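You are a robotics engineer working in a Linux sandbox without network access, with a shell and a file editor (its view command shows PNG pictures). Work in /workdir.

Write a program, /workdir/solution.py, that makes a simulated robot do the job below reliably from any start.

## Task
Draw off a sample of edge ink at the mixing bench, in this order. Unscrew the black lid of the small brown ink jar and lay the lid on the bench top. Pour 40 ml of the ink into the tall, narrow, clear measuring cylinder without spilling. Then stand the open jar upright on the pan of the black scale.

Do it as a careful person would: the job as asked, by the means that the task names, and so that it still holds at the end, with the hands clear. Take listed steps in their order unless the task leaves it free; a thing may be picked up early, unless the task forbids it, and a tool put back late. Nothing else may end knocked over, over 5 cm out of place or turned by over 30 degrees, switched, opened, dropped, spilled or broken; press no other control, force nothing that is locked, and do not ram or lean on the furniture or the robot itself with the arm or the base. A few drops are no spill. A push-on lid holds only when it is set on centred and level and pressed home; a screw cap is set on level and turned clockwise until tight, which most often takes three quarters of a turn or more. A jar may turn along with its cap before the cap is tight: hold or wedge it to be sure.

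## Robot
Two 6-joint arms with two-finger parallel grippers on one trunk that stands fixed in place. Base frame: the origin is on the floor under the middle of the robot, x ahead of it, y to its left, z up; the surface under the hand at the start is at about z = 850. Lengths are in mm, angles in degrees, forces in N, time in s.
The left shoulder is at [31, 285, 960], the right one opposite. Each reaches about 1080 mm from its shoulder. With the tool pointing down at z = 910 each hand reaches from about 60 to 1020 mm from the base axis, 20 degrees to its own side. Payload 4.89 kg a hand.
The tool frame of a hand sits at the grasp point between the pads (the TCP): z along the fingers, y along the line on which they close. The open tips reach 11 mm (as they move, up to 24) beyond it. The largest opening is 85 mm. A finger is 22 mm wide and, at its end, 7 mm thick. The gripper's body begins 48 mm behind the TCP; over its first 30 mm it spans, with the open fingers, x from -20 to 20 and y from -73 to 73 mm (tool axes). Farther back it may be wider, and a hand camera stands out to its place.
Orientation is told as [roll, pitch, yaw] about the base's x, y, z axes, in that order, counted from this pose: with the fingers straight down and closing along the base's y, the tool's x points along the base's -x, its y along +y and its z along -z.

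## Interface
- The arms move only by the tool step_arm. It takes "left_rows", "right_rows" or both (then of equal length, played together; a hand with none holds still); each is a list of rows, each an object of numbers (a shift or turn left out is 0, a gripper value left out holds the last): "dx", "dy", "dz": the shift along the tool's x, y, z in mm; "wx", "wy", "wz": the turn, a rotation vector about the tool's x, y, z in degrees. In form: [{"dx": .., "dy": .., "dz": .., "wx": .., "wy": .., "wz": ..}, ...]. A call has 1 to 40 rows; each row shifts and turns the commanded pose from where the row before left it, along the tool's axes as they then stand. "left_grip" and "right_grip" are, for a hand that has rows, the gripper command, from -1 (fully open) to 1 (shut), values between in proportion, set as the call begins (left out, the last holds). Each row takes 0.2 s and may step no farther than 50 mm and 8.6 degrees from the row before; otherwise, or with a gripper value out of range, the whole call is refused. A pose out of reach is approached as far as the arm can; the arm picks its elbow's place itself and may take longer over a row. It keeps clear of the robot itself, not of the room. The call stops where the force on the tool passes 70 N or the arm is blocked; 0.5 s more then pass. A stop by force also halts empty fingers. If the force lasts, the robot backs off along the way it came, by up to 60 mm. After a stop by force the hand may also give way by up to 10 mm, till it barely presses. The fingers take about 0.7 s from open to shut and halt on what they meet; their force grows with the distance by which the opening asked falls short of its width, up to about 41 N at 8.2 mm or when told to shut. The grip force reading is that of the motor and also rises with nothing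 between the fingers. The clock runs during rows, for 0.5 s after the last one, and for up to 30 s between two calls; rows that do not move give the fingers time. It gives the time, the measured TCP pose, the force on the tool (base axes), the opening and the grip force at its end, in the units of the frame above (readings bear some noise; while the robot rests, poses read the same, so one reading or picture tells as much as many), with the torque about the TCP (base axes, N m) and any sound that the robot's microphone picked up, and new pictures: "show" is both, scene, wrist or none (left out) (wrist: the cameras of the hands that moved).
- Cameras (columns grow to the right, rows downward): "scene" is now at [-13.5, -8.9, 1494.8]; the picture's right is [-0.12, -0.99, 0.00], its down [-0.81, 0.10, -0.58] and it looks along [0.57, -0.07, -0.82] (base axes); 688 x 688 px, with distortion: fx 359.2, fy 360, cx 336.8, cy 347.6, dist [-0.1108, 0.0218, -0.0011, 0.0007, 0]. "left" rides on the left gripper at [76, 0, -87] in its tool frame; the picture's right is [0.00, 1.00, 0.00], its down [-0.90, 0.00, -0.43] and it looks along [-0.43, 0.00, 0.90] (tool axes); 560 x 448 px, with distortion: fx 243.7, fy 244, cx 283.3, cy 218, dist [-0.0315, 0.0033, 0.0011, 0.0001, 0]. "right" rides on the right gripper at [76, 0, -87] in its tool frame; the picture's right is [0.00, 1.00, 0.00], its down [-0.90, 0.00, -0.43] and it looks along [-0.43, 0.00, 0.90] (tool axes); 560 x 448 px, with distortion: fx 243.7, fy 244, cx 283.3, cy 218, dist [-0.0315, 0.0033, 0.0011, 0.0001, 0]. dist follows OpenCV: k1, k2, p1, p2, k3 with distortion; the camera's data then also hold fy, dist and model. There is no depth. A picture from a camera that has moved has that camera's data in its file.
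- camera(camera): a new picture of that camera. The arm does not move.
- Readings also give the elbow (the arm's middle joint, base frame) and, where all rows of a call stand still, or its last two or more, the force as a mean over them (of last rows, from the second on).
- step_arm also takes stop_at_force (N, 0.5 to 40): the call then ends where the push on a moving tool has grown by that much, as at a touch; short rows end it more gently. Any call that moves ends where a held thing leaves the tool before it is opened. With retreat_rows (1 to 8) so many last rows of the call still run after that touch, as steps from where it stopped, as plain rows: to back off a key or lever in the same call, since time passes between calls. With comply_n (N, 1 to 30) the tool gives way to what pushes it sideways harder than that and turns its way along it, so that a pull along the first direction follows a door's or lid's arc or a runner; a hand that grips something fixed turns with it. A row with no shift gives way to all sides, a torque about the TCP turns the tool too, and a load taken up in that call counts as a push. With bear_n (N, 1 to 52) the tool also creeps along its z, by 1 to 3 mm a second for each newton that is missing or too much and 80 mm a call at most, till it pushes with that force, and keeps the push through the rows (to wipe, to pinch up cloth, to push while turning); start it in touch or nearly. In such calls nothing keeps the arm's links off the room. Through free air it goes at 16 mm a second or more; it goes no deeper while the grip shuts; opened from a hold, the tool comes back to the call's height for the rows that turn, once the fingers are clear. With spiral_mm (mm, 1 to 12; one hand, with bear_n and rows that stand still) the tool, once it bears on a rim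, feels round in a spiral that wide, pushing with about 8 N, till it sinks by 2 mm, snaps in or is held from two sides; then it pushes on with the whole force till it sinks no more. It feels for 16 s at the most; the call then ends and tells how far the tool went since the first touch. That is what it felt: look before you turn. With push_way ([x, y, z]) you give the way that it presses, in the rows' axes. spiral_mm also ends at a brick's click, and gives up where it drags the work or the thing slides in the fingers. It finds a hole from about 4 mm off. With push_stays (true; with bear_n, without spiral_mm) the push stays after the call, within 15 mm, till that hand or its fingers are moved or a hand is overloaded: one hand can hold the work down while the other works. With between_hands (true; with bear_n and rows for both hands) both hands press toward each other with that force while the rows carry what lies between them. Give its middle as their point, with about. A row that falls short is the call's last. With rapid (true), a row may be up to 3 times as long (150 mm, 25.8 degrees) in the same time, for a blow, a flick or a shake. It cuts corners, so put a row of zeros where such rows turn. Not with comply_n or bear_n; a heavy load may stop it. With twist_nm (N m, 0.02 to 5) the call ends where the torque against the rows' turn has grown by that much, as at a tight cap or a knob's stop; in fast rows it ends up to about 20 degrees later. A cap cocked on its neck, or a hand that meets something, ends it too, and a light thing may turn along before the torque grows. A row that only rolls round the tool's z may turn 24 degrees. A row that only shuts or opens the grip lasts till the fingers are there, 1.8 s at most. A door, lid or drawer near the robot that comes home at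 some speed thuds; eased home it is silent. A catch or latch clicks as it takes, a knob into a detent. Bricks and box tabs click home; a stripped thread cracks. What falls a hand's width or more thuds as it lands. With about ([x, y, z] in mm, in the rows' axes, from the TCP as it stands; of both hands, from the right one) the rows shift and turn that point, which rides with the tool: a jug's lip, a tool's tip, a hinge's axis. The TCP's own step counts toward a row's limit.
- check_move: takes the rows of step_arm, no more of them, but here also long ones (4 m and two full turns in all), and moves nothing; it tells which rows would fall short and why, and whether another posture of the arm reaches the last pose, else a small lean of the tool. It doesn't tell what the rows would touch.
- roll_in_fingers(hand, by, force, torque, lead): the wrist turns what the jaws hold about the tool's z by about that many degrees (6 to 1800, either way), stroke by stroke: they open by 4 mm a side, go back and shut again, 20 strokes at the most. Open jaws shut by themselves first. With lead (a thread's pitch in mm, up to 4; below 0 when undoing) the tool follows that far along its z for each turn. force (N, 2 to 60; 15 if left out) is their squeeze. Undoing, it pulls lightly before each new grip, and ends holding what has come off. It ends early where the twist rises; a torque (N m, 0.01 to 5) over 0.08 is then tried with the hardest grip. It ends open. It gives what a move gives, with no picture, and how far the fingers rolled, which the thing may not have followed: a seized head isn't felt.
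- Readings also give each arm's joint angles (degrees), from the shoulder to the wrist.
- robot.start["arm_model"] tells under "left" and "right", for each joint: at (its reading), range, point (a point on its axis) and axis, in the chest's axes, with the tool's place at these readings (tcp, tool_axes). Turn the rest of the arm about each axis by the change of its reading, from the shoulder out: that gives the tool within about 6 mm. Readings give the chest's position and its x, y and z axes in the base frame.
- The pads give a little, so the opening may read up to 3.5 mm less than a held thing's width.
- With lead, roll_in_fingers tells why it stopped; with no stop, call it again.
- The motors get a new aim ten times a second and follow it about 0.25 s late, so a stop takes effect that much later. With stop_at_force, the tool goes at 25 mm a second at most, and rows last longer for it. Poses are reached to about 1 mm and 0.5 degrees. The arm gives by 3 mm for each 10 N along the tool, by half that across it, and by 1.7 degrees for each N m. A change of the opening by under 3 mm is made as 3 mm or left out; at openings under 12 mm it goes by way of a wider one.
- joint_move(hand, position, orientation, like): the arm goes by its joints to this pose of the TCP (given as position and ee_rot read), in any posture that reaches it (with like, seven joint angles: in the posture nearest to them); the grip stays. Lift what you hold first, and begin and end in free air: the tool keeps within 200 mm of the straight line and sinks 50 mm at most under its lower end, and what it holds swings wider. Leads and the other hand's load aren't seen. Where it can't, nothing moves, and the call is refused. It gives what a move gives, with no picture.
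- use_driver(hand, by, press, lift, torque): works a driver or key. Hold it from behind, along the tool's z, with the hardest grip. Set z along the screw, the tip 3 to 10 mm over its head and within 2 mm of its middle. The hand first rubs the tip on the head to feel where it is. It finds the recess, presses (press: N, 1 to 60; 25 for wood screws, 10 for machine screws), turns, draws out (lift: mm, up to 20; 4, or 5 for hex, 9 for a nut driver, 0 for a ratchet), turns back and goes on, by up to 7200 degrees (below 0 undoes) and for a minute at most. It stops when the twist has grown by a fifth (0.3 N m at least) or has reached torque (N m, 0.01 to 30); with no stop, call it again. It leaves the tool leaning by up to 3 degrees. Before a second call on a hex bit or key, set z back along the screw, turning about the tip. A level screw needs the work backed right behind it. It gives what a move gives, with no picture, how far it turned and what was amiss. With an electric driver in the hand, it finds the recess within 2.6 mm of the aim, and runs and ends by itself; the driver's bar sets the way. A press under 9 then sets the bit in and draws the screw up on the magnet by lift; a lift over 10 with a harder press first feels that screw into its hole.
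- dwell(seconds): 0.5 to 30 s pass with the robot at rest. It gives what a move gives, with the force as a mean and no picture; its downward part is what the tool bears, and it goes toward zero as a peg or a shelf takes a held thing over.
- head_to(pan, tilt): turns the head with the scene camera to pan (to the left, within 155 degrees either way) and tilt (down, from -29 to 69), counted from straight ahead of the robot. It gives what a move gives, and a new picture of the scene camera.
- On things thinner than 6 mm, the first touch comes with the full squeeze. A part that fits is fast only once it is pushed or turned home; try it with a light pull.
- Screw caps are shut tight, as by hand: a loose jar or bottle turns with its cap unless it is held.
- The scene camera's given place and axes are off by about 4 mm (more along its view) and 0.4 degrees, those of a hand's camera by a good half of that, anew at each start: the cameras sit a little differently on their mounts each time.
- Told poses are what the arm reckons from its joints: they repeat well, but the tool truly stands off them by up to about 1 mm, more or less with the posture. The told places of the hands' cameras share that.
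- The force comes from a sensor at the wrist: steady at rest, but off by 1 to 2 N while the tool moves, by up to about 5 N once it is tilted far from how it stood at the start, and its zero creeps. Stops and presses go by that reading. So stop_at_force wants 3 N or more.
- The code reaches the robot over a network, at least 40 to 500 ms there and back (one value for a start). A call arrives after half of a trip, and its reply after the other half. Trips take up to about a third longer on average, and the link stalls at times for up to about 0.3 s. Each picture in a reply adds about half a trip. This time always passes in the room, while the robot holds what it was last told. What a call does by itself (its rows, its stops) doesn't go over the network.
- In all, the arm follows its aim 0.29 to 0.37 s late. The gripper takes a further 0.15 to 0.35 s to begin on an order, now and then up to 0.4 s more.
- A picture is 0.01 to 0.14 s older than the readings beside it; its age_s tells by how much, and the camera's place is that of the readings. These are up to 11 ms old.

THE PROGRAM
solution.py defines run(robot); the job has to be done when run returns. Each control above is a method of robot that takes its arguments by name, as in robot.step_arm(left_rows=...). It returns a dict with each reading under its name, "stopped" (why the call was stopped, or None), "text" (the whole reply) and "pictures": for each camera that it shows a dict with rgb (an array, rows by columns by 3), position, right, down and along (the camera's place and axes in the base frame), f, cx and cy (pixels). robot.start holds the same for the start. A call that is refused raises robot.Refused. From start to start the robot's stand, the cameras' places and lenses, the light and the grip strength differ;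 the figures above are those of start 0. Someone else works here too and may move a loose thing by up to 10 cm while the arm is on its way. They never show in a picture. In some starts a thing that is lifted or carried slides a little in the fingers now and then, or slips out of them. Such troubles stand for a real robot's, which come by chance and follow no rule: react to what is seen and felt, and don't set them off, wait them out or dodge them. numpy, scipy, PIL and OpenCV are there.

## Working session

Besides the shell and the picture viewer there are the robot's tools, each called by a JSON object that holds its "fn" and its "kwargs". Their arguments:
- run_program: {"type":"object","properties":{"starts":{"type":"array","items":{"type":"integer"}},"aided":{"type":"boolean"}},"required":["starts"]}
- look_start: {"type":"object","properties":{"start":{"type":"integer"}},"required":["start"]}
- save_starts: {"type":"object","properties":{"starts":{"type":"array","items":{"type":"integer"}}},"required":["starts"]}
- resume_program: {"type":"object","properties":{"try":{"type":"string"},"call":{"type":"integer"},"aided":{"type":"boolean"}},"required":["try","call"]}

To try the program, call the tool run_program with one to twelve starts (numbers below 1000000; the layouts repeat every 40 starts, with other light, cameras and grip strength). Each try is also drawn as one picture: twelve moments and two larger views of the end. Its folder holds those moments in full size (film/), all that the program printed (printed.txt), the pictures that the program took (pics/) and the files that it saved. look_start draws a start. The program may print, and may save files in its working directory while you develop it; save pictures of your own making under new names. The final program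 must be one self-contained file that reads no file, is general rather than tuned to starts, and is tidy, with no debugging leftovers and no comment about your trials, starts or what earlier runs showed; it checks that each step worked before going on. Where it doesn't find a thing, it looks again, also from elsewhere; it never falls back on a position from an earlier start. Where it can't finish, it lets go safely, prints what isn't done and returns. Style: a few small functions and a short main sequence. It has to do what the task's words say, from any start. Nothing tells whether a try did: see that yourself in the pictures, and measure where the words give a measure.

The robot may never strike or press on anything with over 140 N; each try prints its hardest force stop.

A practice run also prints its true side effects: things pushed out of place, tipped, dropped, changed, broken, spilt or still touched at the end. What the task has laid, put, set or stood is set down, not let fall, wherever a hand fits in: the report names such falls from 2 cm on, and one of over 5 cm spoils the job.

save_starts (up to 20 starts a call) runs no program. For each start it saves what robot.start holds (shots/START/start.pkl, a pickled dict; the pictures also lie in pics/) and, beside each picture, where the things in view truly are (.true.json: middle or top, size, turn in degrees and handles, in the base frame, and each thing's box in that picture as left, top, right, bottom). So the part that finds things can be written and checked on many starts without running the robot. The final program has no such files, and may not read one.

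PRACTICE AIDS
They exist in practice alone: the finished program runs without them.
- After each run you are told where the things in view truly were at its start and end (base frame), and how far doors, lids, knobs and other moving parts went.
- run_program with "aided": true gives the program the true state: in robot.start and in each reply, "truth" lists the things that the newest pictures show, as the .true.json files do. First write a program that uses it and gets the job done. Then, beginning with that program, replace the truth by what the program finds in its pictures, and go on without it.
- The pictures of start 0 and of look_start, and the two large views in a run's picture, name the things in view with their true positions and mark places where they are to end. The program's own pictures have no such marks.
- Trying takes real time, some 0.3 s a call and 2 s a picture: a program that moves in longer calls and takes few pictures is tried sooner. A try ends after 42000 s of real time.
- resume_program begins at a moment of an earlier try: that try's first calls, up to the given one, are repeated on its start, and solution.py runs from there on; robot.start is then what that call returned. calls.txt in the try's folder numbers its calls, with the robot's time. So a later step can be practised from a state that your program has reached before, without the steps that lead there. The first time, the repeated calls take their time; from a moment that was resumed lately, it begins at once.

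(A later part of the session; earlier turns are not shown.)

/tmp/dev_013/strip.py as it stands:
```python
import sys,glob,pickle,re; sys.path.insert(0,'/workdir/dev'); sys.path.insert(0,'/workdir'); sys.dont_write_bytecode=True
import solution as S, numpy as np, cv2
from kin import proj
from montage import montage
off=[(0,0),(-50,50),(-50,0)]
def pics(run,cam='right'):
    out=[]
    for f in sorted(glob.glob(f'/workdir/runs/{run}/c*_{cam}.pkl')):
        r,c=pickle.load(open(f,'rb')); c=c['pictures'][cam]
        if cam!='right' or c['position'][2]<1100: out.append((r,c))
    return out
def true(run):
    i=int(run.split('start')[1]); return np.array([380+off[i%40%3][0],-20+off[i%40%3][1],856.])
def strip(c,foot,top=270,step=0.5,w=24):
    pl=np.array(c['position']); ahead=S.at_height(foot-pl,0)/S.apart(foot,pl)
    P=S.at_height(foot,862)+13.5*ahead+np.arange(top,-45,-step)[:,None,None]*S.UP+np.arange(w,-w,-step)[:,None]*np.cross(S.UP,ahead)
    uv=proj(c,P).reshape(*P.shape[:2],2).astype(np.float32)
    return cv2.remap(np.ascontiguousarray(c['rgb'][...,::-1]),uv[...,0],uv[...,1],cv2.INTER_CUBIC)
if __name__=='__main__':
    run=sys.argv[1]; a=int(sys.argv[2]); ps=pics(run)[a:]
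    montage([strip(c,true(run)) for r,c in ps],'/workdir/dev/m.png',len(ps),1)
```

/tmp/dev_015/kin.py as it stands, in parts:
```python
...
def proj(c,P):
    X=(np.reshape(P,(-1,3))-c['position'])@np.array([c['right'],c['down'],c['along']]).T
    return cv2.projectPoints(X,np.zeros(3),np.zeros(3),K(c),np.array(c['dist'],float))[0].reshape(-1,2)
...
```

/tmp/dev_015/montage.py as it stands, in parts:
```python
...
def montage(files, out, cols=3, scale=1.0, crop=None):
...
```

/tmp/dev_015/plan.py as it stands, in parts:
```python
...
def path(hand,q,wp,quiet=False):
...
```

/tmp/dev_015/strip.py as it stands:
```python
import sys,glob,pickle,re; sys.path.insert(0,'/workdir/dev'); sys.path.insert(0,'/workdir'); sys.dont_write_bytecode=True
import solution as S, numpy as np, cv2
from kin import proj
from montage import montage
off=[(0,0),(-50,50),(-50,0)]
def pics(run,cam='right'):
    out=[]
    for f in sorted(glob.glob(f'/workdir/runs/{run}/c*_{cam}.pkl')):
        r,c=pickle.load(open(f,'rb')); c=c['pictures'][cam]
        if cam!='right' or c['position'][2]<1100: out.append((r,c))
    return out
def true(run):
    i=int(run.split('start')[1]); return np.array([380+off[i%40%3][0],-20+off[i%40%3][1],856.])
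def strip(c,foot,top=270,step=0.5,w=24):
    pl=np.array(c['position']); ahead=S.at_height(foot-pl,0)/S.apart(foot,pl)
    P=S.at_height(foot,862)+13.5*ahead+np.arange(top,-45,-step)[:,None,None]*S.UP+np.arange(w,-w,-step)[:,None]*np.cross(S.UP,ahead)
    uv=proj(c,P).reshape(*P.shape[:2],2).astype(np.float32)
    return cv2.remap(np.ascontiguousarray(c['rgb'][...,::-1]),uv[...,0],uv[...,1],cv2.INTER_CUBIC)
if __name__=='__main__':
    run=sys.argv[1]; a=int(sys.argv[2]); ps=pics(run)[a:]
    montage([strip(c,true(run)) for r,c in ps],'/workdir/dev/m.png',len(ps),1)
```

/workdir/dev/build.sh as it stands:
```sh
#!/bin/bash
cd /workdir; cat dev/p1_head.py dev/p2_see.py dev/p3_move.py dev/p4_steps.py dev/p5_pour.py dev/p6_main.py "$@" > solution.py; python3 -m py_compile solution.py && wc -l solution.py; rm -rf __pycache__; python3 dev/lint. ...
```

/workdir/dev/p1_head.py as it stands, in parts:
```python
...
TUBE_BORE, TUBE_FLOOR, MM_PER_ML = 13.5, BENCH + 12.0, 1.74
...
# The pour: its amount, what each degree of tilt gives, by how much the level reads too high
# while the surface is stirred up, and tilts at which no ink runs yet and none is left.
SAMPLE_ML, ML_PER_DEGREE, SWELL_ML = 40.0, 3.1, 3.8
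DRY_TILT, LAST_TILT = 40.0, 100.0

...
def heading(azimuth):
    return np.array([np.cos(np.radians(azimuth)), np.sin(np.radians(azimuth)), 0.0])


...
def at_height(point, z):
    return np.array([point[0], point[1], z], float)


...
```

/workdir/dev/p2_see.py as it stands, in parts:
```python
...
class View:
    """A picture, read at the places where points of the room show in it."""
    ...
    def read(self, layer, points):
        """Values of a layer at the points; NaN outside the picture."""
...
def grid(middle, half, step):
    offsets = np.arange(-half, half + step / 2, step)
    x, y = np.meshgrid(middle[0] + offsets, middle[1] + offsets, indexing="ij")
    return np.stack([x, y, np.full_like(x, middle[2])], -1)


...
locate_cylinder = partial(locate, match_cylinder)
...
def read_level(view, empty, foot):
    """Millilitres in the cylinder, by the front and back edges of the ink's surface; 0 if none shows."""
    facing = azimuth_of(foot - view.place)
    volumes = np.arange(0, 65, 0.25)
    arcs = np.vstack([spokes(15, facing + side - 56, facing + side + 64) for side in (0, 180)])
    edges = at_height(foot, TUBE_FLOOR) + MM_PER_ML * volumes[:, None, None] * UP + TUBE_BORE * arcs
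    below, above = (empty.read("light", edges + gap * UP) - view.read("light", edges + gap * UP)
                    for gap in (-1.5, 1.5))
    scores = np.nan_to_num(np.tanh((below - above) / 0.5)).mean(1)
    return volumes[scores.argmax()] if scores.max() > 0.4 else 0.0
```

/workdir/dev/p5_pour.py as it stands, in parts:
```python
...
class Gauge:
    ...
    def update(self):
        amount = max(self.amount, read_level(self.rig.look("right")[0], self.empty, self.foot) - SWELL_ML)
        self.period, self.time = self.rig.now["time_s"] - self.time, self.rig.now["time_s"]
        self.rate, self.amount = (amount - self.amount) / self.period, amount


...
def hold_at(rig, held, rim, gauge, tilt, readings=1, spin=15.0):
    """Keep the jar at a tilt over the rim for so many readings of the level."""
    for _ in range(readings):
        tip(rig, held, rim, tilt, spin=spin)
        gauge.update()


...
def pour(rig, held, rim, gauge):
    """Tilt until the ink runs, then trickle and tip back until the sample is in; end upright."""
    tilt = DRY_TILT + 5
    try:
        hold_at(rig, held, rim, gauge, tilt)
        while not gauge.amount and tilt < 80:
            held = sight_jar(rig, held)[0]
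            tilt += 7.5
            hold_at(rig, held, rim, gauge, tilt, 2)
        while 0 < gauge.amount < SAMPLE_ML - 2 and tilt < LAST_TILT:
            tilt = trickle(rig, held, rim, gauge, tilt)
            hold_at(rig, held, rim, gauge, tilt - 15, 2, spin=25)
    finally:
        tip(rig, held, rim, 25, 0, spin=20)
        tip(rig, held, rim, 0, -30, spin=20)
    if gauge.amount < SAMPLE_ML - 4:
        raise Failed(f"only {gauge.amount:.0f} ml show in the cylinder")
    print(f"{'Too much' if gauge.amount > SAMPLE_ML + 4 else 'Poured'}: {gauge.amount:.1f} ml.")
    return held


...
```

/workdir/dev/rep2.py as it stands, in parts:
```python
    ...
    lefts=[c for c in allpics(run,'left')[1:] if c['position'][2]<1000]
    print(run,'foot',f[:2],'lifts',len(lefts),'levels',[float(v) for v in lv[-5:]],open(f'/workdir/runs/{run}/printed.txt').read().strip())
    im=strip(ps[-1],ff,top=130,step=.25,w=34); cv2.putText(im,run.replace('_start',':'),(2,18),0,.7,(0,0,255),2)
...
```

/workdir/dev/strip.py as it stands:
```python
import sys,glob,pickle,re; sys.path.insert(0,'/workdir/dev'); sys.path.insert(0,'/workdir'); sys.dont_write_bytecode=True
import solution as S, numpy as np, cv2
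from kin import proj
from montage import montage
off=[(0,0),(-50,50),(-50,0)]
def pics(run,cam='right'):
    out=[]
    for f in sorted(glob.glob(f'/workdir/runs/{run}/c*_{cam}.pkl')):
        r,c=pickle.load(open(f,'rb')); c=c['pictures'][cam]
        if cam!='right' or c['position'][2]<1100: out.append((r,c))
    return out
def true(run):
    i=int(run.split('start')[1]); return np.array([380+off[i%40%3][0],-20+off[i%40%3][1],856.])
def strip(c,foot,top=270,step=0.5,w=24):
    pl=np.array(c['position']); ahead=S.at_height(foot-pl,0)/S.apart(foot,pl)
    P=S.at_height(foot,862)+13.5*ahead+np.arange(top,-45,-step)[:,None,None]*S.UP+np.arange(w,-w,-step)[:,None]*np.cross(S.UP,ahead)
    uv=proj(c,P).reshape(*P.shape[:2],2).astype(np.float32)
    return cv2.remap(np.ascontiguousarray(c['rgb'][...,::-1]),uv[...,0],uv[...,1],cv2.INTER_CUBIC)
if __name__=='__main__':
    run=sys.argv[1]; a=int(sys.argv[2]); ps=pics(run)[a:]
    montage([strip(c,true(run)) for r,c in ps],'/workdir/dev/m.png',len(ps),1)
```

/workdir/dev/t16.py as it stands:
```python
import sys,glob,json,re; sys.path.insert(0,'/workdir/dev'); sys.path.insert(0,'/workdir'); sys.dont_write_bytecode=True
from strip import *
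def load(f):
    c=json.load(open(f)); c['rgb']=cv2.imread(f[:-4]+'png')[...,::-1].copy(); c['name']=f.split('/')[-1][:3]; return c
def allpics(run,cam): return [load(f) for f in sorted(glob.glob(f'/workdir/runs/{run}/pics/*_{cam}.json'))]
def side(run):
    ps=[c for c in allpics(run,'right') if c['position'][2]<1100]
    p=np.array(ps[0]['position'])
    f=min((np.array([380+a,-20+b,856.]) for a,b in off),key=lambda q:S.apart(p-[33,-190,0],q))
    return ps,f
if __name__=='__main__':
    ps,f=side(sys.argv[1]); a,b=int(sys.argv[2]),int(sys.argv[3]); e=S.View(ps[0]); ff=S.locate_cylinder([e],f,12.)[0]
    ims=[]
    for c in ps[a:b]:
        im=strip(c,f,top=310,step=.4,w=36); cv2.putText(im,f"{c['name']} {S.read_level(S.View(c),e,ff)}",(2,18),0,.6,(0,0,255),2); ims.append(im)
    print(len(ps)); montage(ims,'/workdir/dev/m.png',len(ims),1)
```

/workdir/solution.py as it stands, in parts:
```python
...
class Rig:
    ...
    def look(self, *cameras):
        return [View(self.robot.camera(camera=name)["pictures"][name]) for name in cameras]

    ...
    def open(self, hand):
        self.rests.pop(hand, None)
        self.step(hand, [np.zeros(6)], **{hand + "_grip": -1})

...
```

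View /workdir/dev/m.png

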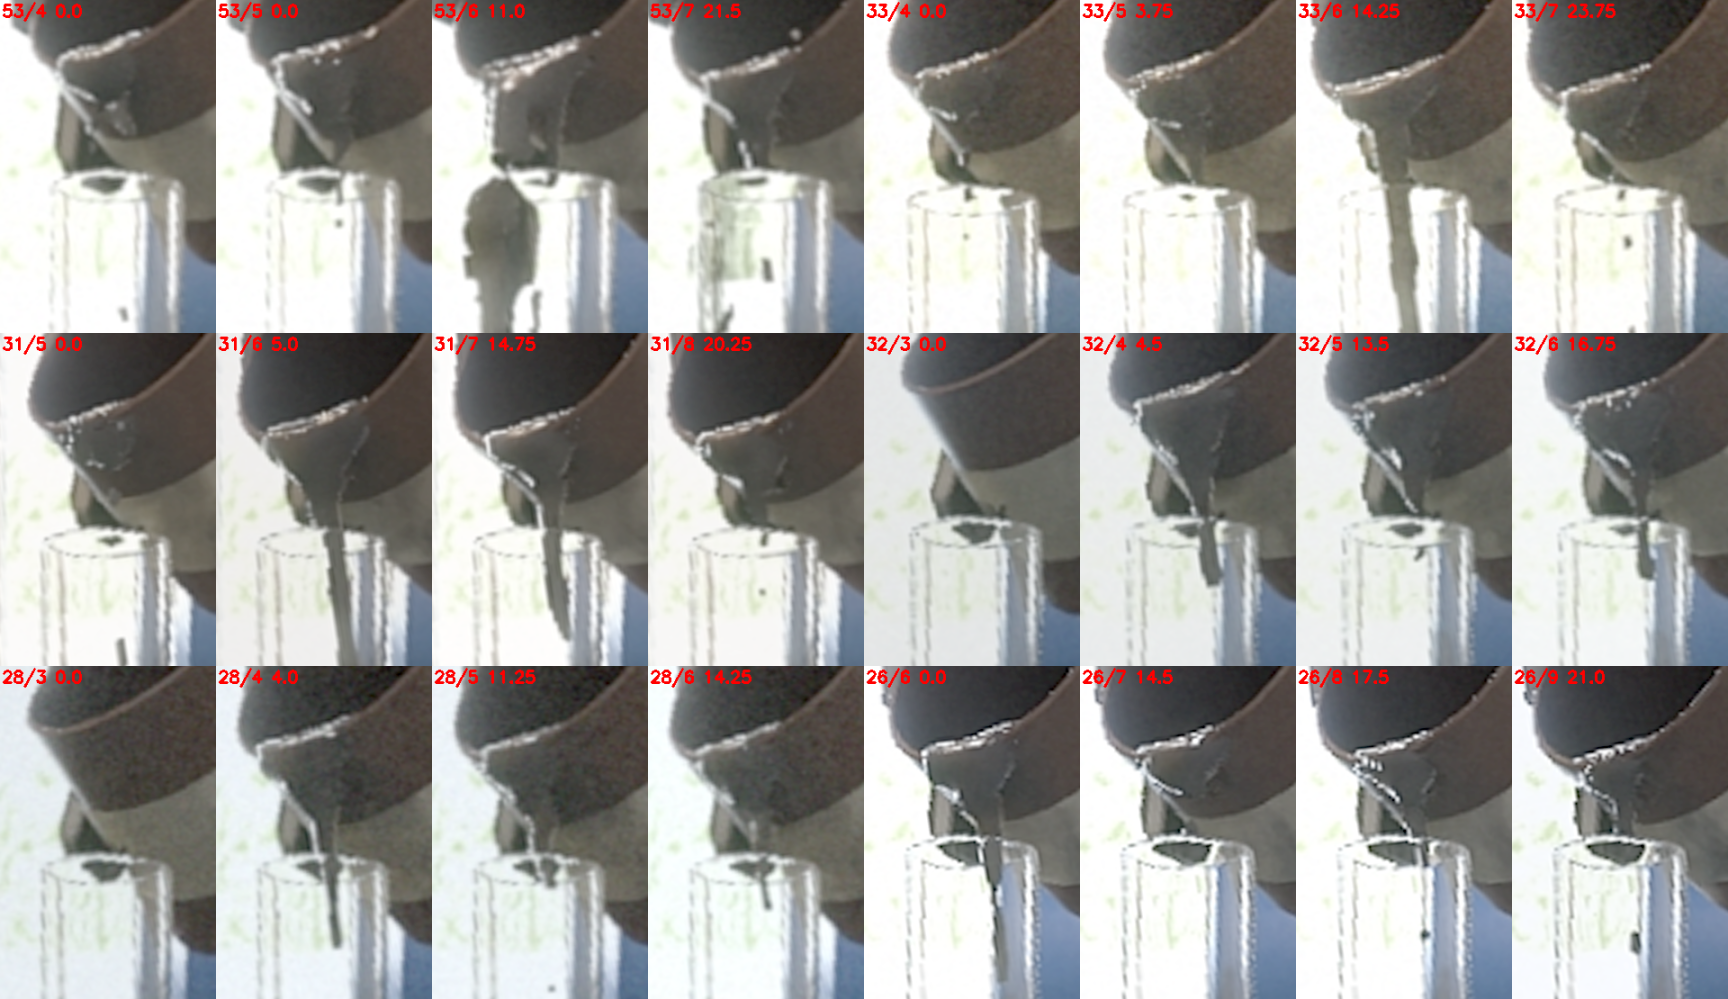

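```bash
cd /workdir/dev; cat > t19.py <<'E'
from t16 import *
import os
for run in sorted(os.path.basename(p) for p in glob.glob('/workdir/runs/01[67]_*')):
    ps,f=side(run); e=S.View(ps[0]); ff=S.locate_cylinder([e],f,12.)[0]
    P=S.grid(S.at_height(ff,862),8,2)
    out=[]
    for c in ps[1:]:
        v=S.View(c); lv=S.read_level(v,e,ff)
        out.append(f"{np.mean(v.read('warm',P)-e.read('warm',P)):.2f}")
        if lv>0: out.append(f'({lv})'); break
    print(run[9:],' '.join(out))
E
python t19.py
```

```text
25 0.00 -0.00 0.00 0.09 0.39 (4.0)
26 0.00 -0.00 -0.00 -0.00 -0.00 0.27 0.33 (14.5)
27 0.00 0.00 0.00 0.19 0.29 (9.5)
28 0.00 0.00 0.00 0.27 (4.0)
29 0.00 0.00 -0.00 0.18 0.28 (8.5)
30 0.00 -0.00 -0.00 0.33 (5.0)
31 0.00 0.00 0.00 0.00 0.14 0.33 (5.0)
32 0.01 0.00 0.00 0.28 (4.5)
33 0.00 0.00 0.00 0.02 0.44 (3.75)
34 0.01 0.00 0.00 0.15 0.29 (6.25)
35 0.00 0.00 0.00 0.04 0.26 (5.5)
36 0.00 -0.00 -0.00 0.01 0.35 (5.0)
40 0.00 0.00 -0.00 0.32 0.26 (12.75)
41 0.01 0.01 0.00 0.35 0.29 (8.5)
42 0.00 0.00 0.00 0.22 0.33 (11.25)
43 0.00 -0.00 0.00 0.00 0.00 0.38 0.31 (11.25)
44 -0.00 0.00 0.00 0.28 0.22 (7.5)
46 0.00 0.00 0.00 0.00 0.33 (4.25)
47 -0.00 -0.00 0.00 -0.00 -0.00 0.29 0.28 (9.0)
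49 -0.00 -0.00 0.00 -0.00 0.33 (6.5)
50 0.00 0.00 0.00 0.00 0.00 0.23 0.28 (9.25)
51 0.00 -0.00 -0.00 0.05 0.34 (10.75)
52 0.00 0.01 0.00 0.03 0.32 (6.25)
53 0.00 0.00 0.00 -0.00 0.34 0.29 (11.0)
```

```bash
cd /workdir; python - <<'E'
def sub(f,old,new):
    s=open(f).read(); assert s.count(old)==1,(f,old); open(f,'w').write(s.replace(old,new))
sub('dev/p2_see.py','''    return volumes[scores.argmax()] if scores.max() > 0.4 else 0.0
''','''    return volumes[scores.argmax()] if scores.max() > 0.4 else 0.0


def floor_is_wet(view, empty, foot):
    """Whether drops, too few to make a level, hide some of the blue of the cylinder's floor."""
    floor = grid(at_height(foot, TUBE_FLOOR), 8, 2)
    return np.mean(view.read("warm", floor) - empty.read("warm", floor)) > 0.04

''')
sub('dev/p5_pour.py','''        amount = max(self.amount, read_level(self.rig.look("right")[0], self.empty, self.foot) - SWELL_ML)
''','''        sight = self.rig.look("right")[0], self.empty, self.foot
        amount = max(self.amount, read_level(*sight) - SWELL_ML, DROPS_ML if floor_is_wet(*sight) else 0.0)
''')
sub('dev/p5_pour.py','''            hold_at(rig, held, rim, gauge, tilt, 2)
''','''            hold_at(rig, held, rim, gauge, tilt, 2, spin=6)
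''')
sub('dev/p1_head.py','''# while the surface is stirred up, and tilts at which no ink runs yet and none is left.
SAMPLE_ML, ML_PER_DEGREE, SWELL_ML = 40.0, 3.1, 3.8
''','''# while the surface is stirred up, what the first drops count for, and tilts at which no ink
# runs yet and none is left.
SAMPLE_ML, ML_PER_DEGREE, SWELL_ML, DROPS_ML = 40.0, 3.1, 3.8, 0.5
''')
E
bash dev/build.sh; diff dev/solution_017.py solution.py; cp solution.py dev/solution_018.py
```

```text
629 solution.py
unused: []
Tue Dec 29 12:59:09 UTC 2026
34,35c34,36
< # while the surface is stirred up, and tilts at which no ink runs yet and none is left.
< SAMPLE_ML, ML_PER_DEGREE, SWELL_ML = 40.0, 3.1, 3.8
---
> # while the surface is stirred up, what the first drops count for, and tilts at which no ink
> # runs yet and none is left.
> SAMPLE_ML, ML_PER_DEGREE, SWELL_ML, DROPS_ML = 40.0, 3.1, 3.8, 0.5
228a230,236
> 
> def floor_is_wet(view, empty, foot):
>     """Whether drops, too few to make a level, hide some of the blue of the cylinder's floor."""
>     floor = grid(at_height(foot, TUBE_FLOOR), 8, 2)
>     return np.mean(view.read("warm", floor) - empty.read("warm", floor)) > 0.04
> 
> 
447c455,456
<         amount = max(self.amount, read_level(self.rig.look("right")[0], self.empty, self.foot) - SWELL_ML)
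---
>         sight = self.rig.look("right")[0], self.empty, self.foot
>         amount = max(self.amount, read_level(*sight) - SWELL_ML, DROPS_ML if floor_is_wet(*sight) else 0.0)
521c530
<             hold_at(rig, held, rim, gauge, tilt, 2)
---
>             hold_at(rig, held, rim, gauge, tilt, 2, spin=6)
```

{"fn": "run_program", "kwargs": {"starts": [53,33,31,35]}}

```text
start 53: the program ran to its end; ended at 184 s after 130 calls; force stops 0; side effects: none; picture: runs/018_start53/film.png
truly, at the start (base frame, mm): edge ink jar middle [270.0, 230.0, 887.0], turned -90.0 degrees; measuring cylinder middle [330.0, 30.0, 975.0], turned 90.0 degrees; mixing scale pan top [740.0, -118.0, 868.0], turned -180.0 degrees; edge ink jar lid middle [270.0, 230.0, 921.0], turned -90.0 degrees; cement can middle [500.0, -100.0, 915.0], turned -90.0 degrees; latex beaker middle [450.0, 130.0, 915.0], turned -90.0 degrees
truly, at the end (base frame, mm): edge ink jar middle [723.0, -113.0, 905.0], turned -75.0 degrees; measuring cylinder middle [330.0, 30.0, 975.0], turned 90.0 degrees; mixing scale tare button middle [685.0, -14.0, 869.0], slid to -0.0 (shut 0.0, open 2.0); mixing scale middle [740.0, -100.0, 859.0], turned -180.0 degrees; cement can middle [500.0, -100.0, 915.0], turned -90.0 degrees; latex beaker middle [450.0, 130.0, 915.0], turned -90.0 degrees; mixing cup middle [400.0, -350.0, 895.0], turned -90.0 degrees; edge ink jar lid middle [492.0, -239.0, 857.0], turned 171.0 degrees; stirring stick middle [270.0, -500.0, 854.0], turned 98.0 degrees
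truly, parts that move: mixing scale tare button slides from 0 (shut) to 2 (open) mm: -0 at the start, -0 to -0 on the way, -0 at the end
Poured: 40.2 ml.

start 33: the program ran to its end; ended at 222 s after 132 calls; force stops 0; side effects: none; picture: runs/018_start33/film.png
truly, at the start (base frame, mm): edge ink jar middle [270.0, 180.0, 887.0], turned -90.0 degrees; measuring cylinder middle [330.0, -20.0, 975.0], turned 90.0 degrees; mixing scale pan top [740.0, -168.0, 868.0], turned 180.0 degrees; edge ink jar lid middle [270.0, 180.0, 921.0], turned -90.0 degrees; cement can middle [500.0, -150.0, 915.0], turned -90.0 degrees
truly, at the end (base frame, mm): edge ink jar middle [739.0, -161.0, 905.0], turned -79.0 degrees; measuring cylinder middle [330.0, -20.0, 975.0], turned 90.0 degrees; mixing scale pan top [740.0, -168.0, 868.0], turned 180.0 degrees; mixing scale tare button middle [685.0, -64.0, 869.0], slid to -0.0 (shut 0.0, open 2.0); mixing scale middle [740.0, -150.0, 859.0], turned 180.0 degrees; cement can middle [500.0, -150.0, 915.0], turned -90.0 degrees; latex beaker middle [450.0, 80.0, 915.0], turned -90.0 degrees; mixing cup middle [400.0, -400.0, 895.0], turned -90.0 degrees; edge ink jar lid middle [422.0, -263.0, 857.0], turned 170.0 degrees; stirring stick middle [270.0, -550.0, 854.0], turned 98.0 degrees
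truly, parts that move: mixing scale tare button slides from 0 (shut) to 2 (open) mm: -0 at the start, -0 to -0 on the way, -0 at the end
Poured: 40.5 ml.

start 31: the program ran to its end; ended at 193 s after 131 calls; force stops 0; side effects: none; picture: runs/018_start31/film.png
truly, at the start (base frame, mm): edge ink jar middle [270.0, 180.0, 887.0], turned -90.0 degrees; measuring cylinder middle [330.0, -20.0, 975.0], turned 90.0 degrees; mixing scale pan top [740.0, -168.0, 868.0], turned 180.0 degrees; edge ink jar lid middle [270.0, 180.0, 921.0], turned -90.0 degrees; cement can middle [500.0, -150.0, 915.0], turned -90.0 degrees; latex beaker middle [450.0, 80.0, 915.0], turned -90.0 degrees
truly, at the end (base frame, mm): edge ink jar middle [741.0, -166.0, 905.0], turned -75.0 degrees; measuring cylinder middle [330.0, -20.0, 975.0], turned 90.0 degrees; mixing scale pan top [740.0, -168.0, 868.0], turned -180.0 degrees; mixing scale tare button middle [685.0, -64.0, 869.0], slid to -0.0 (shut 0.0, open 2.0); mixing scale middle [740.0, -150.0, 859.0], turned -180.0 degrees; cement can middle [500.0, -150.0, 915.0], turned -90.0 degrees; latex beaker middle [450.0, 80.0, 915.0], turned -90.0 degrees; mixing cup middle [400.0, -400.0, 895.0], turned -90.0 degrees; edge ink jar lid middle [425.0, -263.0, 857.0], turned 170.0 degrees; stirring stick middle [270.0, -550.0, 854.0], turned 98.0 degrees
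truly, parts that move: mixing scale tare button slides from 0 (shut) to 2 (open) mm: -0 at the start, -0 to -0 on the way, -0 at the end
Poured: 40.0 ml.

start 35: the program ran to its end; ended at 202 s after 117 calls; force stops 0; side effects: none; picture: runs/018_start35/film.png
truly, at the start (base frame, mm): edge ink jar middle [270.0, 180.0, 887.0], turned -90.0 degrees; measuring cylinder middle [330.0, -20.0, 975.0], turned 90.0 degrees; mixing scale pan top [740.0, -168.0, 868.0], turned 180.0 degrees; edge ink jar lid middle [270.0, 180.0, 921.0], turned -90.0 degrees; latex beaker middle [450.0, 80.0, 915.0], turned -90.0 degrees; cement can middle [500.0, -150.0, 915.0], turned -90.0 degrees
truly, at the end (base frame, mm): edge ink jar middle [735.0, -166.0, 905.0], turned -75.0 degrees; measuring cylinder middle [330.0, -20.0, 975.0], turned 90.0 degrees; mixing scale pan top [740.0, -168.0, 868.0], turned 180.0 degrees; mixing scale tare button middle [685.0, -64.0, 869.0], slid to -0.0 (shut 0.0, open 2.0); mixing scale middle [740.0, -150.0, 859.0], turned 180.0 degrees; cement can middle [500.0, -150.0, 915.0], turned -90.0 degrees; latex beaker middle [450.0, 80.0, 915.0], turned -90.0 degrees; mixing cup middle [400.0, -400.0, 895.0], turned -90.0 degrees; edge ink jar lid middle [421.0, -263.0, 857.0], turned 171.0 degrees; stirring stick middle [270.0, -550.0, 854.0], turned 98.0 degrees
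truly, parts that move: mixing scale tare button slides from 0 (shut) to 2 (open) mm: -0 at the start, -0 to -0 on the way, -0 at the end
Poured: 40.5 ml.
```

```bash
cd /workdir/dev; cat > rep3.py <<'E'
from t16 import *
ims=[]
for run in sys.argv[1:]:
    ps,f=side(run); e=S.View(ps[0]); ff=S.locate_cylinder([e],f,12.)[0]
    out=[]
    for c in ps[1:]:
        v=S.View(c); lv=S.read_level(v,e,ff); out.append(f'{lv:.0f}' if lv else 'w' if S.floor_is_wet(v,e,ff) else '-')
    lifts=len([c for c in allpics(run,'left')[1:] if c['position'][2]<1000])
    print(run[9:],'lifts',lifts,' '.join(out[:-1]),lv,'|',open(f'/workdir/runs/{run}/printed.txt').read().strip())
    im=strip(ps[-1],ff,top=110,step=.3,w=44)
    P=S.at_height(ff,856)+np.arange(50,-50,-.4)[:,None,None]*S.heading(100)+np.arange(-58.6,58.6,.4)[None,:,None]*S.heading(10)
    uv=proj(ps[-1],P).reshape(*P.shape[:2],2).astype(np.float32)
    g=cv2.remap(np.ascontiguousarray(ps[-1]['rgb'][...,::-1]),uv[...,0],uv[...,1],cv2.INTER_CUBIC)
    w=min(im.shape[1],g.shape[1]); im=np.vstack([im[:420,:w],g[:,:w]]); cv2.putText(im,run.replace('_start',':'),(2,18),0,.7,(0,0,255),2); ims.append(im)
montage(ims,'/workdir/dev/m.png',6,0.8)
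E
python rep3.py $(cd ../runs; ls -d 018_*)
```

```text
31 lifts 1 - - - - w 4 4 6 9 11 14 18 20 24 26 28 30 32 33 35 37 38 40 40 42 42 44 40.75 | Poured: 40.0 ml.
33 lifts 2 - - - w w 6 9 12 16 19 23 27 30 32 34 36 38 40 41 43 44 44.25 | Poured: 40.5 ml.
35 lifts 1 - - - w 6 9 11 13 19 22 26 28 31 34 35 38 39 41 43 44 44.25 | Poured: 40.5 ml.
53 lifts 1 - - - w 5 8 9 11 15 19 22 24 25 27 29 32 33 35 36 38 39 40 41 43 44 43.75 | Poured: 40.2 ml.
```

View /workdir/dev/m.png

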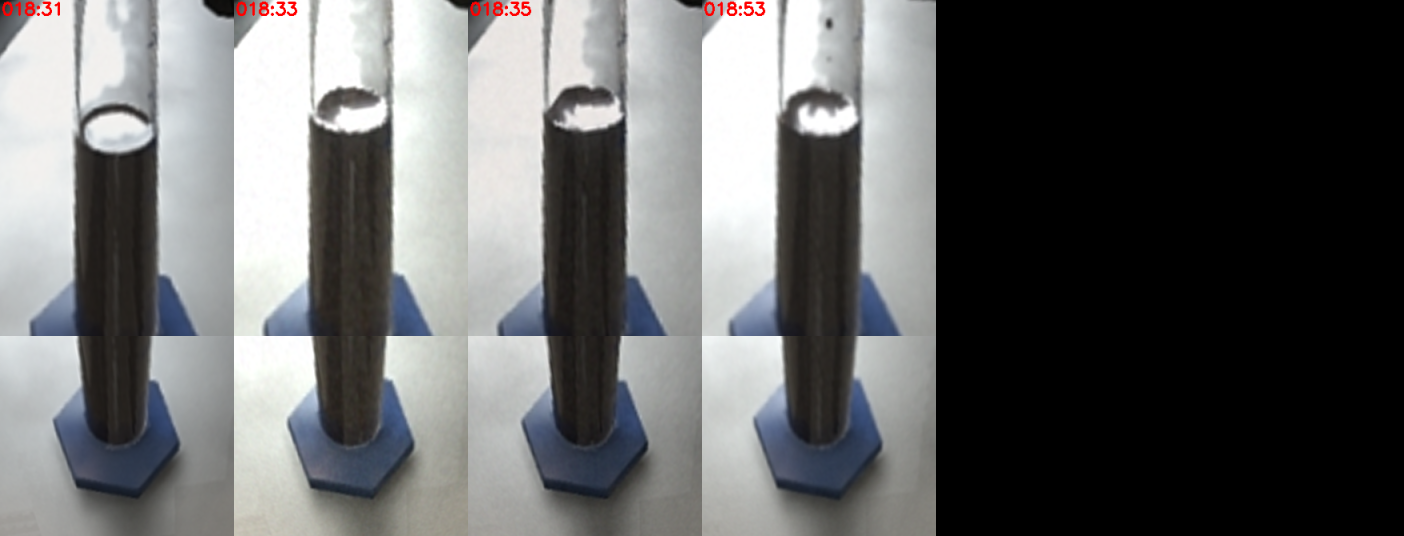

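{"fn": "run_program", "kwargs": {"starts": [37,38,39,54,55,56,58,59,60,61,81,84]}}

```text
start 37: the program ran to its end; ended at 214 s after 108 calls; force stops 0; side effects: none; picture: runs/019_start37/film.png
truly, at the start (base frame, mm): edge ink jar middle [270.0, 180.0, 887.0], turned -90.0 degrees; measuring cylinder middle [330.0, -20.0, 975.0], turned 90.0 degrees; mixing scale pan top [740.0, -168.0, 868.0], turned 180.0 degrees; edge ink jar lid middle [270.0, 180.0, 921.0], turned -90.0 degrees; cement can middle [500.0, -150.0, 915.0], turned -90.0 degrees; latex beaker middle [450.0, 80.0, 915.0], turned -90.0 degrees
truly, at the end (base frame, mm): edge ink jar middle [738.0, -169.0, 905.0], turned -79.0 degrees; measuring cylinder middle [330.0, -20.0, 975.0], turned 90.0 degrees; mixing scale pan top [740.0, -168.0, 868.0], turned 180.0 degrees; mixing scale tare button middle [685.0, -64.0, 869.0], slid to -0.0 (shut 0.0, open 2.0); mixing scale middle [740.0, -150.0, 859.0], turned 180.0 degrees; cement can middle [500.0, -150.0, 915.0], turned -90.0 degrees; latex beaker middle [450.0, 80.0, 915.0], turned -90.0 degrees; mixing cup middle [400.0, -400.0, 895.0], turned -90.0 degrees; edge ink jar lid middle [422.0, -263.0, 857.0], turned 169.0 degrees; stirring stick middle [270.0, -550.0, 854.0], turned 98.0 degrees
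truly, parts that move: mixing scale tare button slides from 0 (shut) to 2 (open) mm: -0 at the start, -0 to -0 on the way, -0 at the end
Poured: 40.0 ml.

start 38: the program ran to its end; ended at 220 s after 103 calls; force stops 0; side effects: none; picture: runs/019_start38/film.png
truly, at the start (base frame, mm): edge ink jar middle [270.0, 180.0, 887.0], turned -90.0 degrees; measuring cylinder middle [330.0, -20.0, 975.0], turned 90.0 degrees; mixing scale pan top [740.0, -168.0, 868.0], turned 180.0 degrees; edge ink jar lid middle [270.0, 180.0, 921.0], turned -90.0 degrees; cement can middle [500.0, -150.0, 915.0], turned -90.0 degrees; latex beaker middle [450.0, 80.0, 915.0], turned -90.0 degrees
truly, at the end (base frame, mm): edge ink jar middle [737.0, -164.0, 905.0], turned -75.0 degrees; measuring cylinder middle [330.0, -20.0, 975.0], turned 90.0 degrees; mixing scale pan top [740.0, -168.0, 868.0], turned 180.0 degrees; mixing scale tare button middle [685.0, -64.0, 869.0], slid to -0.0 (shut 0.0, open 2.0); mixing scale middle [740.0, -150.0, 859.0], turned 180.0 degrees; cement can middle [500.0, -150.0, 915.0], turned -90.0 degrees; latex beaker middle [450.0, 80.0, 915.0], turned -90.0 degrees; mixing cup middle [400.0, -400.0, 895.0], turned -90.0 degrees; edge ink jar lid middle [424.0, -259.0, 857.0], turned 171.0 degrees; stirring stick middle [270.0, -550.0, 854.0], turned 98.0 degrees
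truly, parts that move: mixing scale tare button slides from 0 (shut) to 2 (open) mm: -0 at the start, -0 to -0 on the way, -0 at the end
Poured: 41.2 ml.

start 39: the program ran to its end; ended at 201 s after 122 calls; force stops 0; side effects: none; picture: runs/019_start39/film.png
truly, at the start (base frame, mm): edge ink jar middle [270.0, 180.0, 887.0], turned -90.0 degrees; measuring cylinder middle [330.0, -20.0, 975.0], turned 90.0 degrees; mixing scale pan top [740.0, -168.0, 868.0], turned 180.0 degrees; cement can middle [500.0, -150.0, 915.0], turned -90.0 degrees; latex beaker middle [450.0, 80.0, 915.0], turned -90.0 degrees; edge ink jar lid middle [270.0, 180.0, 921.0], turned -90.0 degrees
truly, at the end (base frame, mm): edge ink jar middle [746.0, -159.0, 905.0], turned -75.0 degrees; measuring cylinder middle [330.0, -20.0, 975.0], turned 90.0 degrees; mixing scale pan top [740.0, -168.0, 868.0], turned 180.0 degrees; mixing scale tare button middle [685.0, -64.0, 869.0], slid to -0.0 (shut 0.0, open 2.0); mixing scale middle [740.0, -150.0, 859.0], turned 180.0 degrees; cement can middle [500.0, -150.0, 915.0], turned -90.0 degrees; latex beaker middle [450.0, 80.0, 915.0], turned -90.0 degrees; mixing cup middle [400.0, -400.0, 895.0], turned -90.0 degrees; edge ink jar lid middle [429.0, -257.0, 857.0], turned 170.0 degrees; stirring stick middle [270.0, -550.0, 854.0], turned 98.0 degrees
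truly, parts that move: mixing scale tare button slides from 0 (shut) to 2 (open) mm: -0 at the start, -0 to -0 on the way, -0 at the end
Poured: 38.5 ml.

start 54: the program ran to its end; ended at 203 s after 136 calls; force stops 0; side effects: none; picture: runs/019_start54/film.png
truly, at the start (base frame, mm): edge ink jar middle [270.0, 180.0, 887.0], turned -90.0 degrees; measuring cylinder middle [330.0, -20.0, 975.0], turned 90.0 degrees; mixing scale pan top [740.0, -168.0, 868.0], turned 180.0 degrees; edge ink jar lid middle [270.0, 180.0, 921.0], turned -90.0 degrees
truly, at the end (base frame, mm): edge ink jar middle [743.0, -165.0, 905.0], turned -79.0 degrees; measuring cylinder middle [330.0, -20.0, 975.0], turned 90.0 degrees; mixing scale pan top [740.0, -168.0, 868.0], turned 180.0 degrees; mixing scale tare button middle [685.0, -64.0, 869.0], slid to -0.0 (shut 0.0, open 2.0); mixing scale middle [740.0, -150.0, 859.0], turned 180.0 degrees; cement can middle [500.0, -150.0, 915.0], turned -90.0 degrees; latex beaker middle [450.0, 80.0, 915.0], turned -90.0 degrees; mixing cup middle [400.0, -400.0, 895.0], turned -90.0 degrees; edge ink jar lid middle [427.0, -270.0, 857.0], turned 169.0 degrees; stirring stick middle [270.0, -550.0, 854.0], turned 98.0 degrees
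truly, parts that move: mixing scale tare button slides from 0 (shut) to 2 (open) mm: -0 at the start, -0 to -0 on the way, -0 at the end
Poured: 40.0 ml.

start 55: the program ran to its end; ended at 193 s after 114 calls; force stops 0; side effects: none; picture: runs/019_start55/film.png
truly, at the start (base frame, mm): edge ink jar middle [320.0, 180.0, 887.0], turned -90.0 degrees; measuring cylinder middle [380.0, -20.0, 975.0], turned 90.0 degrees; mixing scale pan top [790.0, -168.0, 868.0], turned 180.0 degrees; edge ink jar lid middle [320.0, 180.0, 921.0], turned -90.0 degrees; cement can middle [550.0, -150.0, 915.0], turned -90.0 degrees
truly, at the end (base frame, mm): edge ink jar middle [789.0, -169.0, 905.0], turned -78.0 degrees; measuring cylinder middle [380.0, -20.0, 975.0], turned 90.0 degrees; mixing scale pan top [790.0, -168.0, 868.0], turned 180.0 degrees; mixing scale tare button middle [735.0, -64.0, 869.0], slid to -0.0 (shut 0.0, open 2.0); mixing scale middle [790.0, -150.0, 859.0], turned 180.0 degrees; cement can middle [550.0, -150.0, 915.0], turned -90.0 degrees; latex beaker middle [500.0, 80.0, 915.0], turned -90.0 degrees; mixing cup middle [450.0, -400.0, 895.0], turned -90.0 degrees; edge ink jar lid middle [480.0, -265.0, 857.0], turned 170.0 degrees; stirring stick middle [320.0, -550.0, 854.0], turned 98.0 degrees
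truly, parts that move: mixing scale tare button slides from 0 (shut) to 2 (open) mm: -0 at the start, -0 to -0 on the way, -0 at the end
Poured: 39.2 ml.

start 56: the program ran to its end; ended at 205 s after 118 calls; force stops 0; side effects: none; picture: runs/019_start56/film.png
truly, at the start (base frame, mm): edge ink jar middle [270.0, 230.0, 887.0], turned -90.0 degrees; measuring cylinder middle [330.0, 30.0, 975.0], turned 90.0 degrees; mixing scale pan top [740.0, -118.0, 868.0], turned 180.0 degrees; cement can middle [500.0, -100.0, 915.0], turned -90.0 degrees; latex beaker middle [450.0, 130.0, 915.0], turned -90.0 degrees
truly, at the end (base frame, mm): edge ink jar middle [726.0, -111.0, 905.0], turned -71.0 degrees; measuring cylinder middle [330.0, 30.0, 975.0], turned 90.0 degrees; mixing scale tare button middle [685.0, -14.0, 869.0], slid to -0.0 (shut 0.0, open 2.0); mixing scale middle [740.0, -100.0, 859.0], turned -180.0 degrees; cement can middle [500.0, -100.0, 915.0], turned -90.0 degrees; latex beaker middle [450.0, 130.0, 915.0], turned -90.0 degrees; mixing cup middle [400.0, -350.0, 895.0], turned -90.0 degrees; edge ink jar lid middle [490.0, -240.0, 857.0], turned 171.0 degrees; stirring stick middle [270.0, -500.0, 854.0], turned 98.0 degrees
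truly, parts that move: mixing scale tare button slides from 0 (shut) to 2 (open) mm: -0 at the start, -0 to -0 on the way, -0 at the end
Poured: 39.5 ml.

start 58: the program ran to its end; ended at 206 s after 109 calls; force stops 0; side effects: none; picture: runs/019_start58/film.png
truly, at the start (base frame, mm): edge ink jar middle [320.0, 180.0, 887.0], turned -90.0 degrees; measuring cylinder middle [380.0, -20.0, 975.0], turned 90.0 degrees; mixing scale pan top [790.0, -168.0, 868.0], turned 180.0 degrees; edge ink jar lid middle [320.0, 180.0, 921.0], turned -90.0 degrees
truly, at the end (base frame, mm): edge ink jar middle [790.0, -166.0, 905.0], turned -74.0 degrees; measuring cylinder middle [380.0, -20.0, 975.0], turned 90.0 degrees; mixing scale pan top [790.0, -168.0, 868.0], turned -180.0 degrees; mixing scale tare button middle [735.0, -64.0, 869.0], slid to -0.0 (shut 0.0, open 2.0); mixing scale middle [790.0, -150.0, 859.0], turned -180.0 degrees; cement can middle [550.0, -150.0, 915.0], turned -90.0 degrees; latex beaker middle [500.0, 80.0, 915.0], turned -90.0 degrees; mixing cup middle [450.0, -400.0, 895.0], turned -90.0 degrees; edge ink jar lid middle [478.0, -263.0, 857.0], turned 171.0 degrees; stirring stick middle [320.0, -550.0, 854.0], turned 98.0 degrees
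truly, parts that move: mixing scale tare button slides from 0 (shut) to 2 (open) mm: -0 at the start, -0 to -0 on the way, -0 at the end
Poured: 39.0 ml.

start 59: the program ran to its end; ended at 185 s after 125 calls; force stops 0; side effects: none; picture: runs/019_start59/film.png
truly, at the start (base frame, mm): edge ink jar middle [270.0, 230.0, 887.0], turned -90.0 degrees; measuring cylinder middle [330.0, 30.0, 975.0], turned 90.0 degrees; mixing scale pan top [740.0, -118.0, 868.0], turned 180.0 degrees; edge ink jar lid middle [270.0, 230.0, 921.0], turned -90.0 degrees; cement can middle [500.0, -100.0, 915.0], turned -90.0 degrees; latex beaker middle [450.0, 130.0, 915.0], turned -90.0 degrees
truly, at the end (base frame, mm): edge ink jar middle [740.0, -113.0, 905.0], turned -71.0 degrees; measuring cylinder middle [330.0, 30.0, 975.0], turned 90.0 degrees; mixing scale pan top [740.0, -118.0, 868.0], turned -180.0 degrees; mixing scale tare button middle [685.0, -14.0, 869.0], slid to -0.0 (shut 0.0, open 2.0); mixing scale middle [740.0, -100.0, 859.0], turned -180.0 degrees; cement can middle [500.0, -100.0, 915.0], turned -90.0 degrees; latex beaker middle [450.0, 130.0, 915.0], turned -90.0 degrees; mixing cup middle [400.0, -350.0, 895.0], turned -90.0 degrees; edge ink jar lid middle [430.0, -210.0, 857.0], turned 170.0 degrees; stirring stick middle [270.0, -500.0, 854.0], turned 98.0 degrees
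truly, parts that move: mixing scale tare button slides from 0 (shut) to 2 (open) mm: -0 at the start, -0 to -0 on the way, -0 at the end
Poured: 41.0 ml.

start 60: the program ran to its end; ended at 198 s after 125 calls; force stops 0; side effects: none; picture: runs/019_start60/film.png
truly, at the start (base frame, mm): edge ink jar middle [270.0, 180.0, 887.0], turned -90.0 degrees; measuring cylinder middle [330.0, -20.0, 975.0], turned 90.0 degrees; mixing scale pan top [740.0, -168.0, 868.0], turned -180.0 degrees; cement can middle [500.0, -150.0, 915.0], turned -90.0 degrees; edge ink jar lid middle [270.0, 180.0, 921.0], turned -90.0 degrees
truly, at the end (base frame, mm): edge ink jar middle [744.0, -167.0, 905.0], turned -79.0 degrees; measuring cylinder middle [330.0, -20.0, 975.0], turned 90.0 degrees; mixing scale pan top [740.0, -168.0, 868.0], turned -180.0 degrees; mixing scale tare button middle [685.0, -64.0, 869.0], slid to -0.0 (shut 0.0, open 2.0); mixing scale middle [740.0, -150.0, 859.0], turned -180.0 degrees; cement can middle [500.0, -150.0, 915.0], turned -90.0 degrees; latex beaker middle [450.0, 80.0, 915.0], turned -90.0 degrees; mixing cup middle [400.0, -400.0, 895.0], turned -90.0 degrees; edge ink jar lid middle [424.0, -261.0, 857.0], turned 170.0 degrees; stirring stick middle [270.0, -550.0, 854.0], turned 98.0 degrees
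truly, parts that move: mixing scale tare button slides from 0 (shut) to 2 (open) mm: -0 at the start, -0 to -0 on the way, -0 at the end
Poured: 41.0 ml.

start 61: the program ran to its end; ended at 234 s after 112 calls; force stops 0; side effects: none; picture: runs/019_start61/film.png
truly, at the start (base frame, mm): edge ink jar middle [270.0, 230.0, 887.0], turned -90.0 degrees; measuring cylinder middle [330.0, 30.0, 975.0], turned 90.0 degrees; mixing scale pan top [740.0, -118.0, 868.0], turned 180.0 degrees; edge ink jar lid middle [270.0, 230.0, 921.0], turned -90.0 degrees; cement can middle [500.0, -100.0, 915.0], turned -90.0 degrees; latex beaker middle [450.0, 130.0, 915.0], turned -90.0 degrees
truly, at the end (base frame, mm): edge ink jar middle [723.0, -117.0, 905.0], turned -75.0 degrees; measuring cylinder middle [330.0, 30.0, 975.0], turned 90.0 degrees; mixing scale pan top [740.0, -118.0, 868.0], turned -180.0 degrees; mixing scale tare button middle [685.0, -14.0, 869.0], slid to -0.0 (shut 0.0, open 2.0); mixing scale middle [740.0, -100.0, 859.0], turned -180.0 degrees; cement can middle [500.0, -100.0, 915.0], turned -90.0 degrees; latex beaker middle [450.0, 130.0, 915.0], turned -90.0 degrees; mixing cup middle [400.0, -350.0, 895.0], turned -90.0 degrees; edge ink jar lid middle [488.0, -236.0, 857.0], turned 170.0 degrees; stirring stick middle [270.0, -500.0, 854.0], turned 98.0 degrees
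truly, parts that move: mixing scale tare button slides from 0 (shut) to 2 (open) mm: -0 at the start, -0 to -0 on the way, -0 at the end
Poured: 40.0 ml.

start 81: the program ran to its end; ended at 189 s after 121 calls; force stops 0; side effects: none; picture: runs/019_start81/film.png
truly, at the start (base frame, mm): edge ink jar middle [270.0, 230.0, 887.0], turned -90.0 degrees; measuring cylinder middle [330.0, 30.0, 975.0], turned 90.0 degrees; mixing scale pan top [740.0, -118.0, 868.0], turned 180.0 degrees; edge ink jar lid middle [270.0, 230.0, 921.0], turned -90.0 degrees; cement can middle [500.0, -100.0, 915.0], turned -90.0 degrees; latex beaker middle [450.0, 130.0, 915.0], turned -90.0 degrees
truly, at the end (base frame, mm): edge ink jar middle [732.0, -105.0, 905.0], turned -75.0 degrees; measuring cylinder middle [330.0, 30.0, 975.0], turned 90.0 degrees; mixing scale tare button middle [685.0, -14.0, 869.0], slid to -0.0 (shut 0.0, open 2.0); mixing scale middle [740.0, -100.0, 859.0], turned 180.0 degrees; cement can middle [500.0, -100.0, 915.0], turned -90.0 degrees; latex beaker middle [450.0, 130.0, 915.0], turned -90.0 degrees; mixing cup middle [400.0, -350.0, 895.0], turned -90.0 degrees; edge ink jar lid middle [490.0, -235.0, 857.0], turned 170.0 degrees; stirring stick middle [270.0, -500.0, 854.0], turned 98.0 degrees
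truly, parts that move: mixing scale tare button slides from 0 (shut) to 2 (open) mm: -0 at the start, -0 to -0 on the way, -0 at the end
Poured: 41.5 ml.

start 84: the program ran to its end; ended at 203 s after 119 calls; force stops 0; side effects: none; picture: runs/019_start84/film.png
truly, at the start (base frame, mm): edge ink jar middle [270.0, 230.0, 887.0], turned -90.0 degrees; measuring cylinder middle [330.0, 30.0, 975.0], turned 90.0 degrees; mixing scale pan top [740.0, -118.0, 868.0], turned -180.0 degrees; edge ink jar lid middle [270.0, 230.0, 921.0], turned -90.0 degrees; latex beaker middle [450.0, 130.0, 915.0], turned -90.0 degrees; cement can middle [500.0, -100.0, 915.0], turned -90.0 degrees
truly, at the end (base frame, mm): edge ink jar middle [741.0, -122.0, 905.0], turned -72.0 degrees; measuring cylinder middle [330.0, 30.0, 975.0], turned 90.0 degrees; mixing scale pan top [740.0, -118.0, 868.0], turned -180.0 degrees; mixing scale tare button middle [685.0, -14.0, 869.0], slid to -0.0 (shut 0.0, open 2.0); mixing scale middle [740.0, -100.0, 859.0], turned -180.0 degrees; cement can middle [500.0, -100.0, 915.0], turned -90.0 degrees; latex beaker middle [450.0, 130.0, 915.0], turned -90.0 degrees; mixing cup middle [400.0, -350.0, 895.0], turned -90.0 degrees; edge ink jar lid middle [423.0, -216.0, 857.0], turned 172.0 degrees; stirring stick middle [270.0, -500.0, 854.0], turned 98.0 degrees
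truly, parts that move: mixing scale tare button slides from 0 (shut) to 2 (open) mm: -0 at the start, -0 to -0 on the way, -0 at the end
Poured: 40.0 ml.
```

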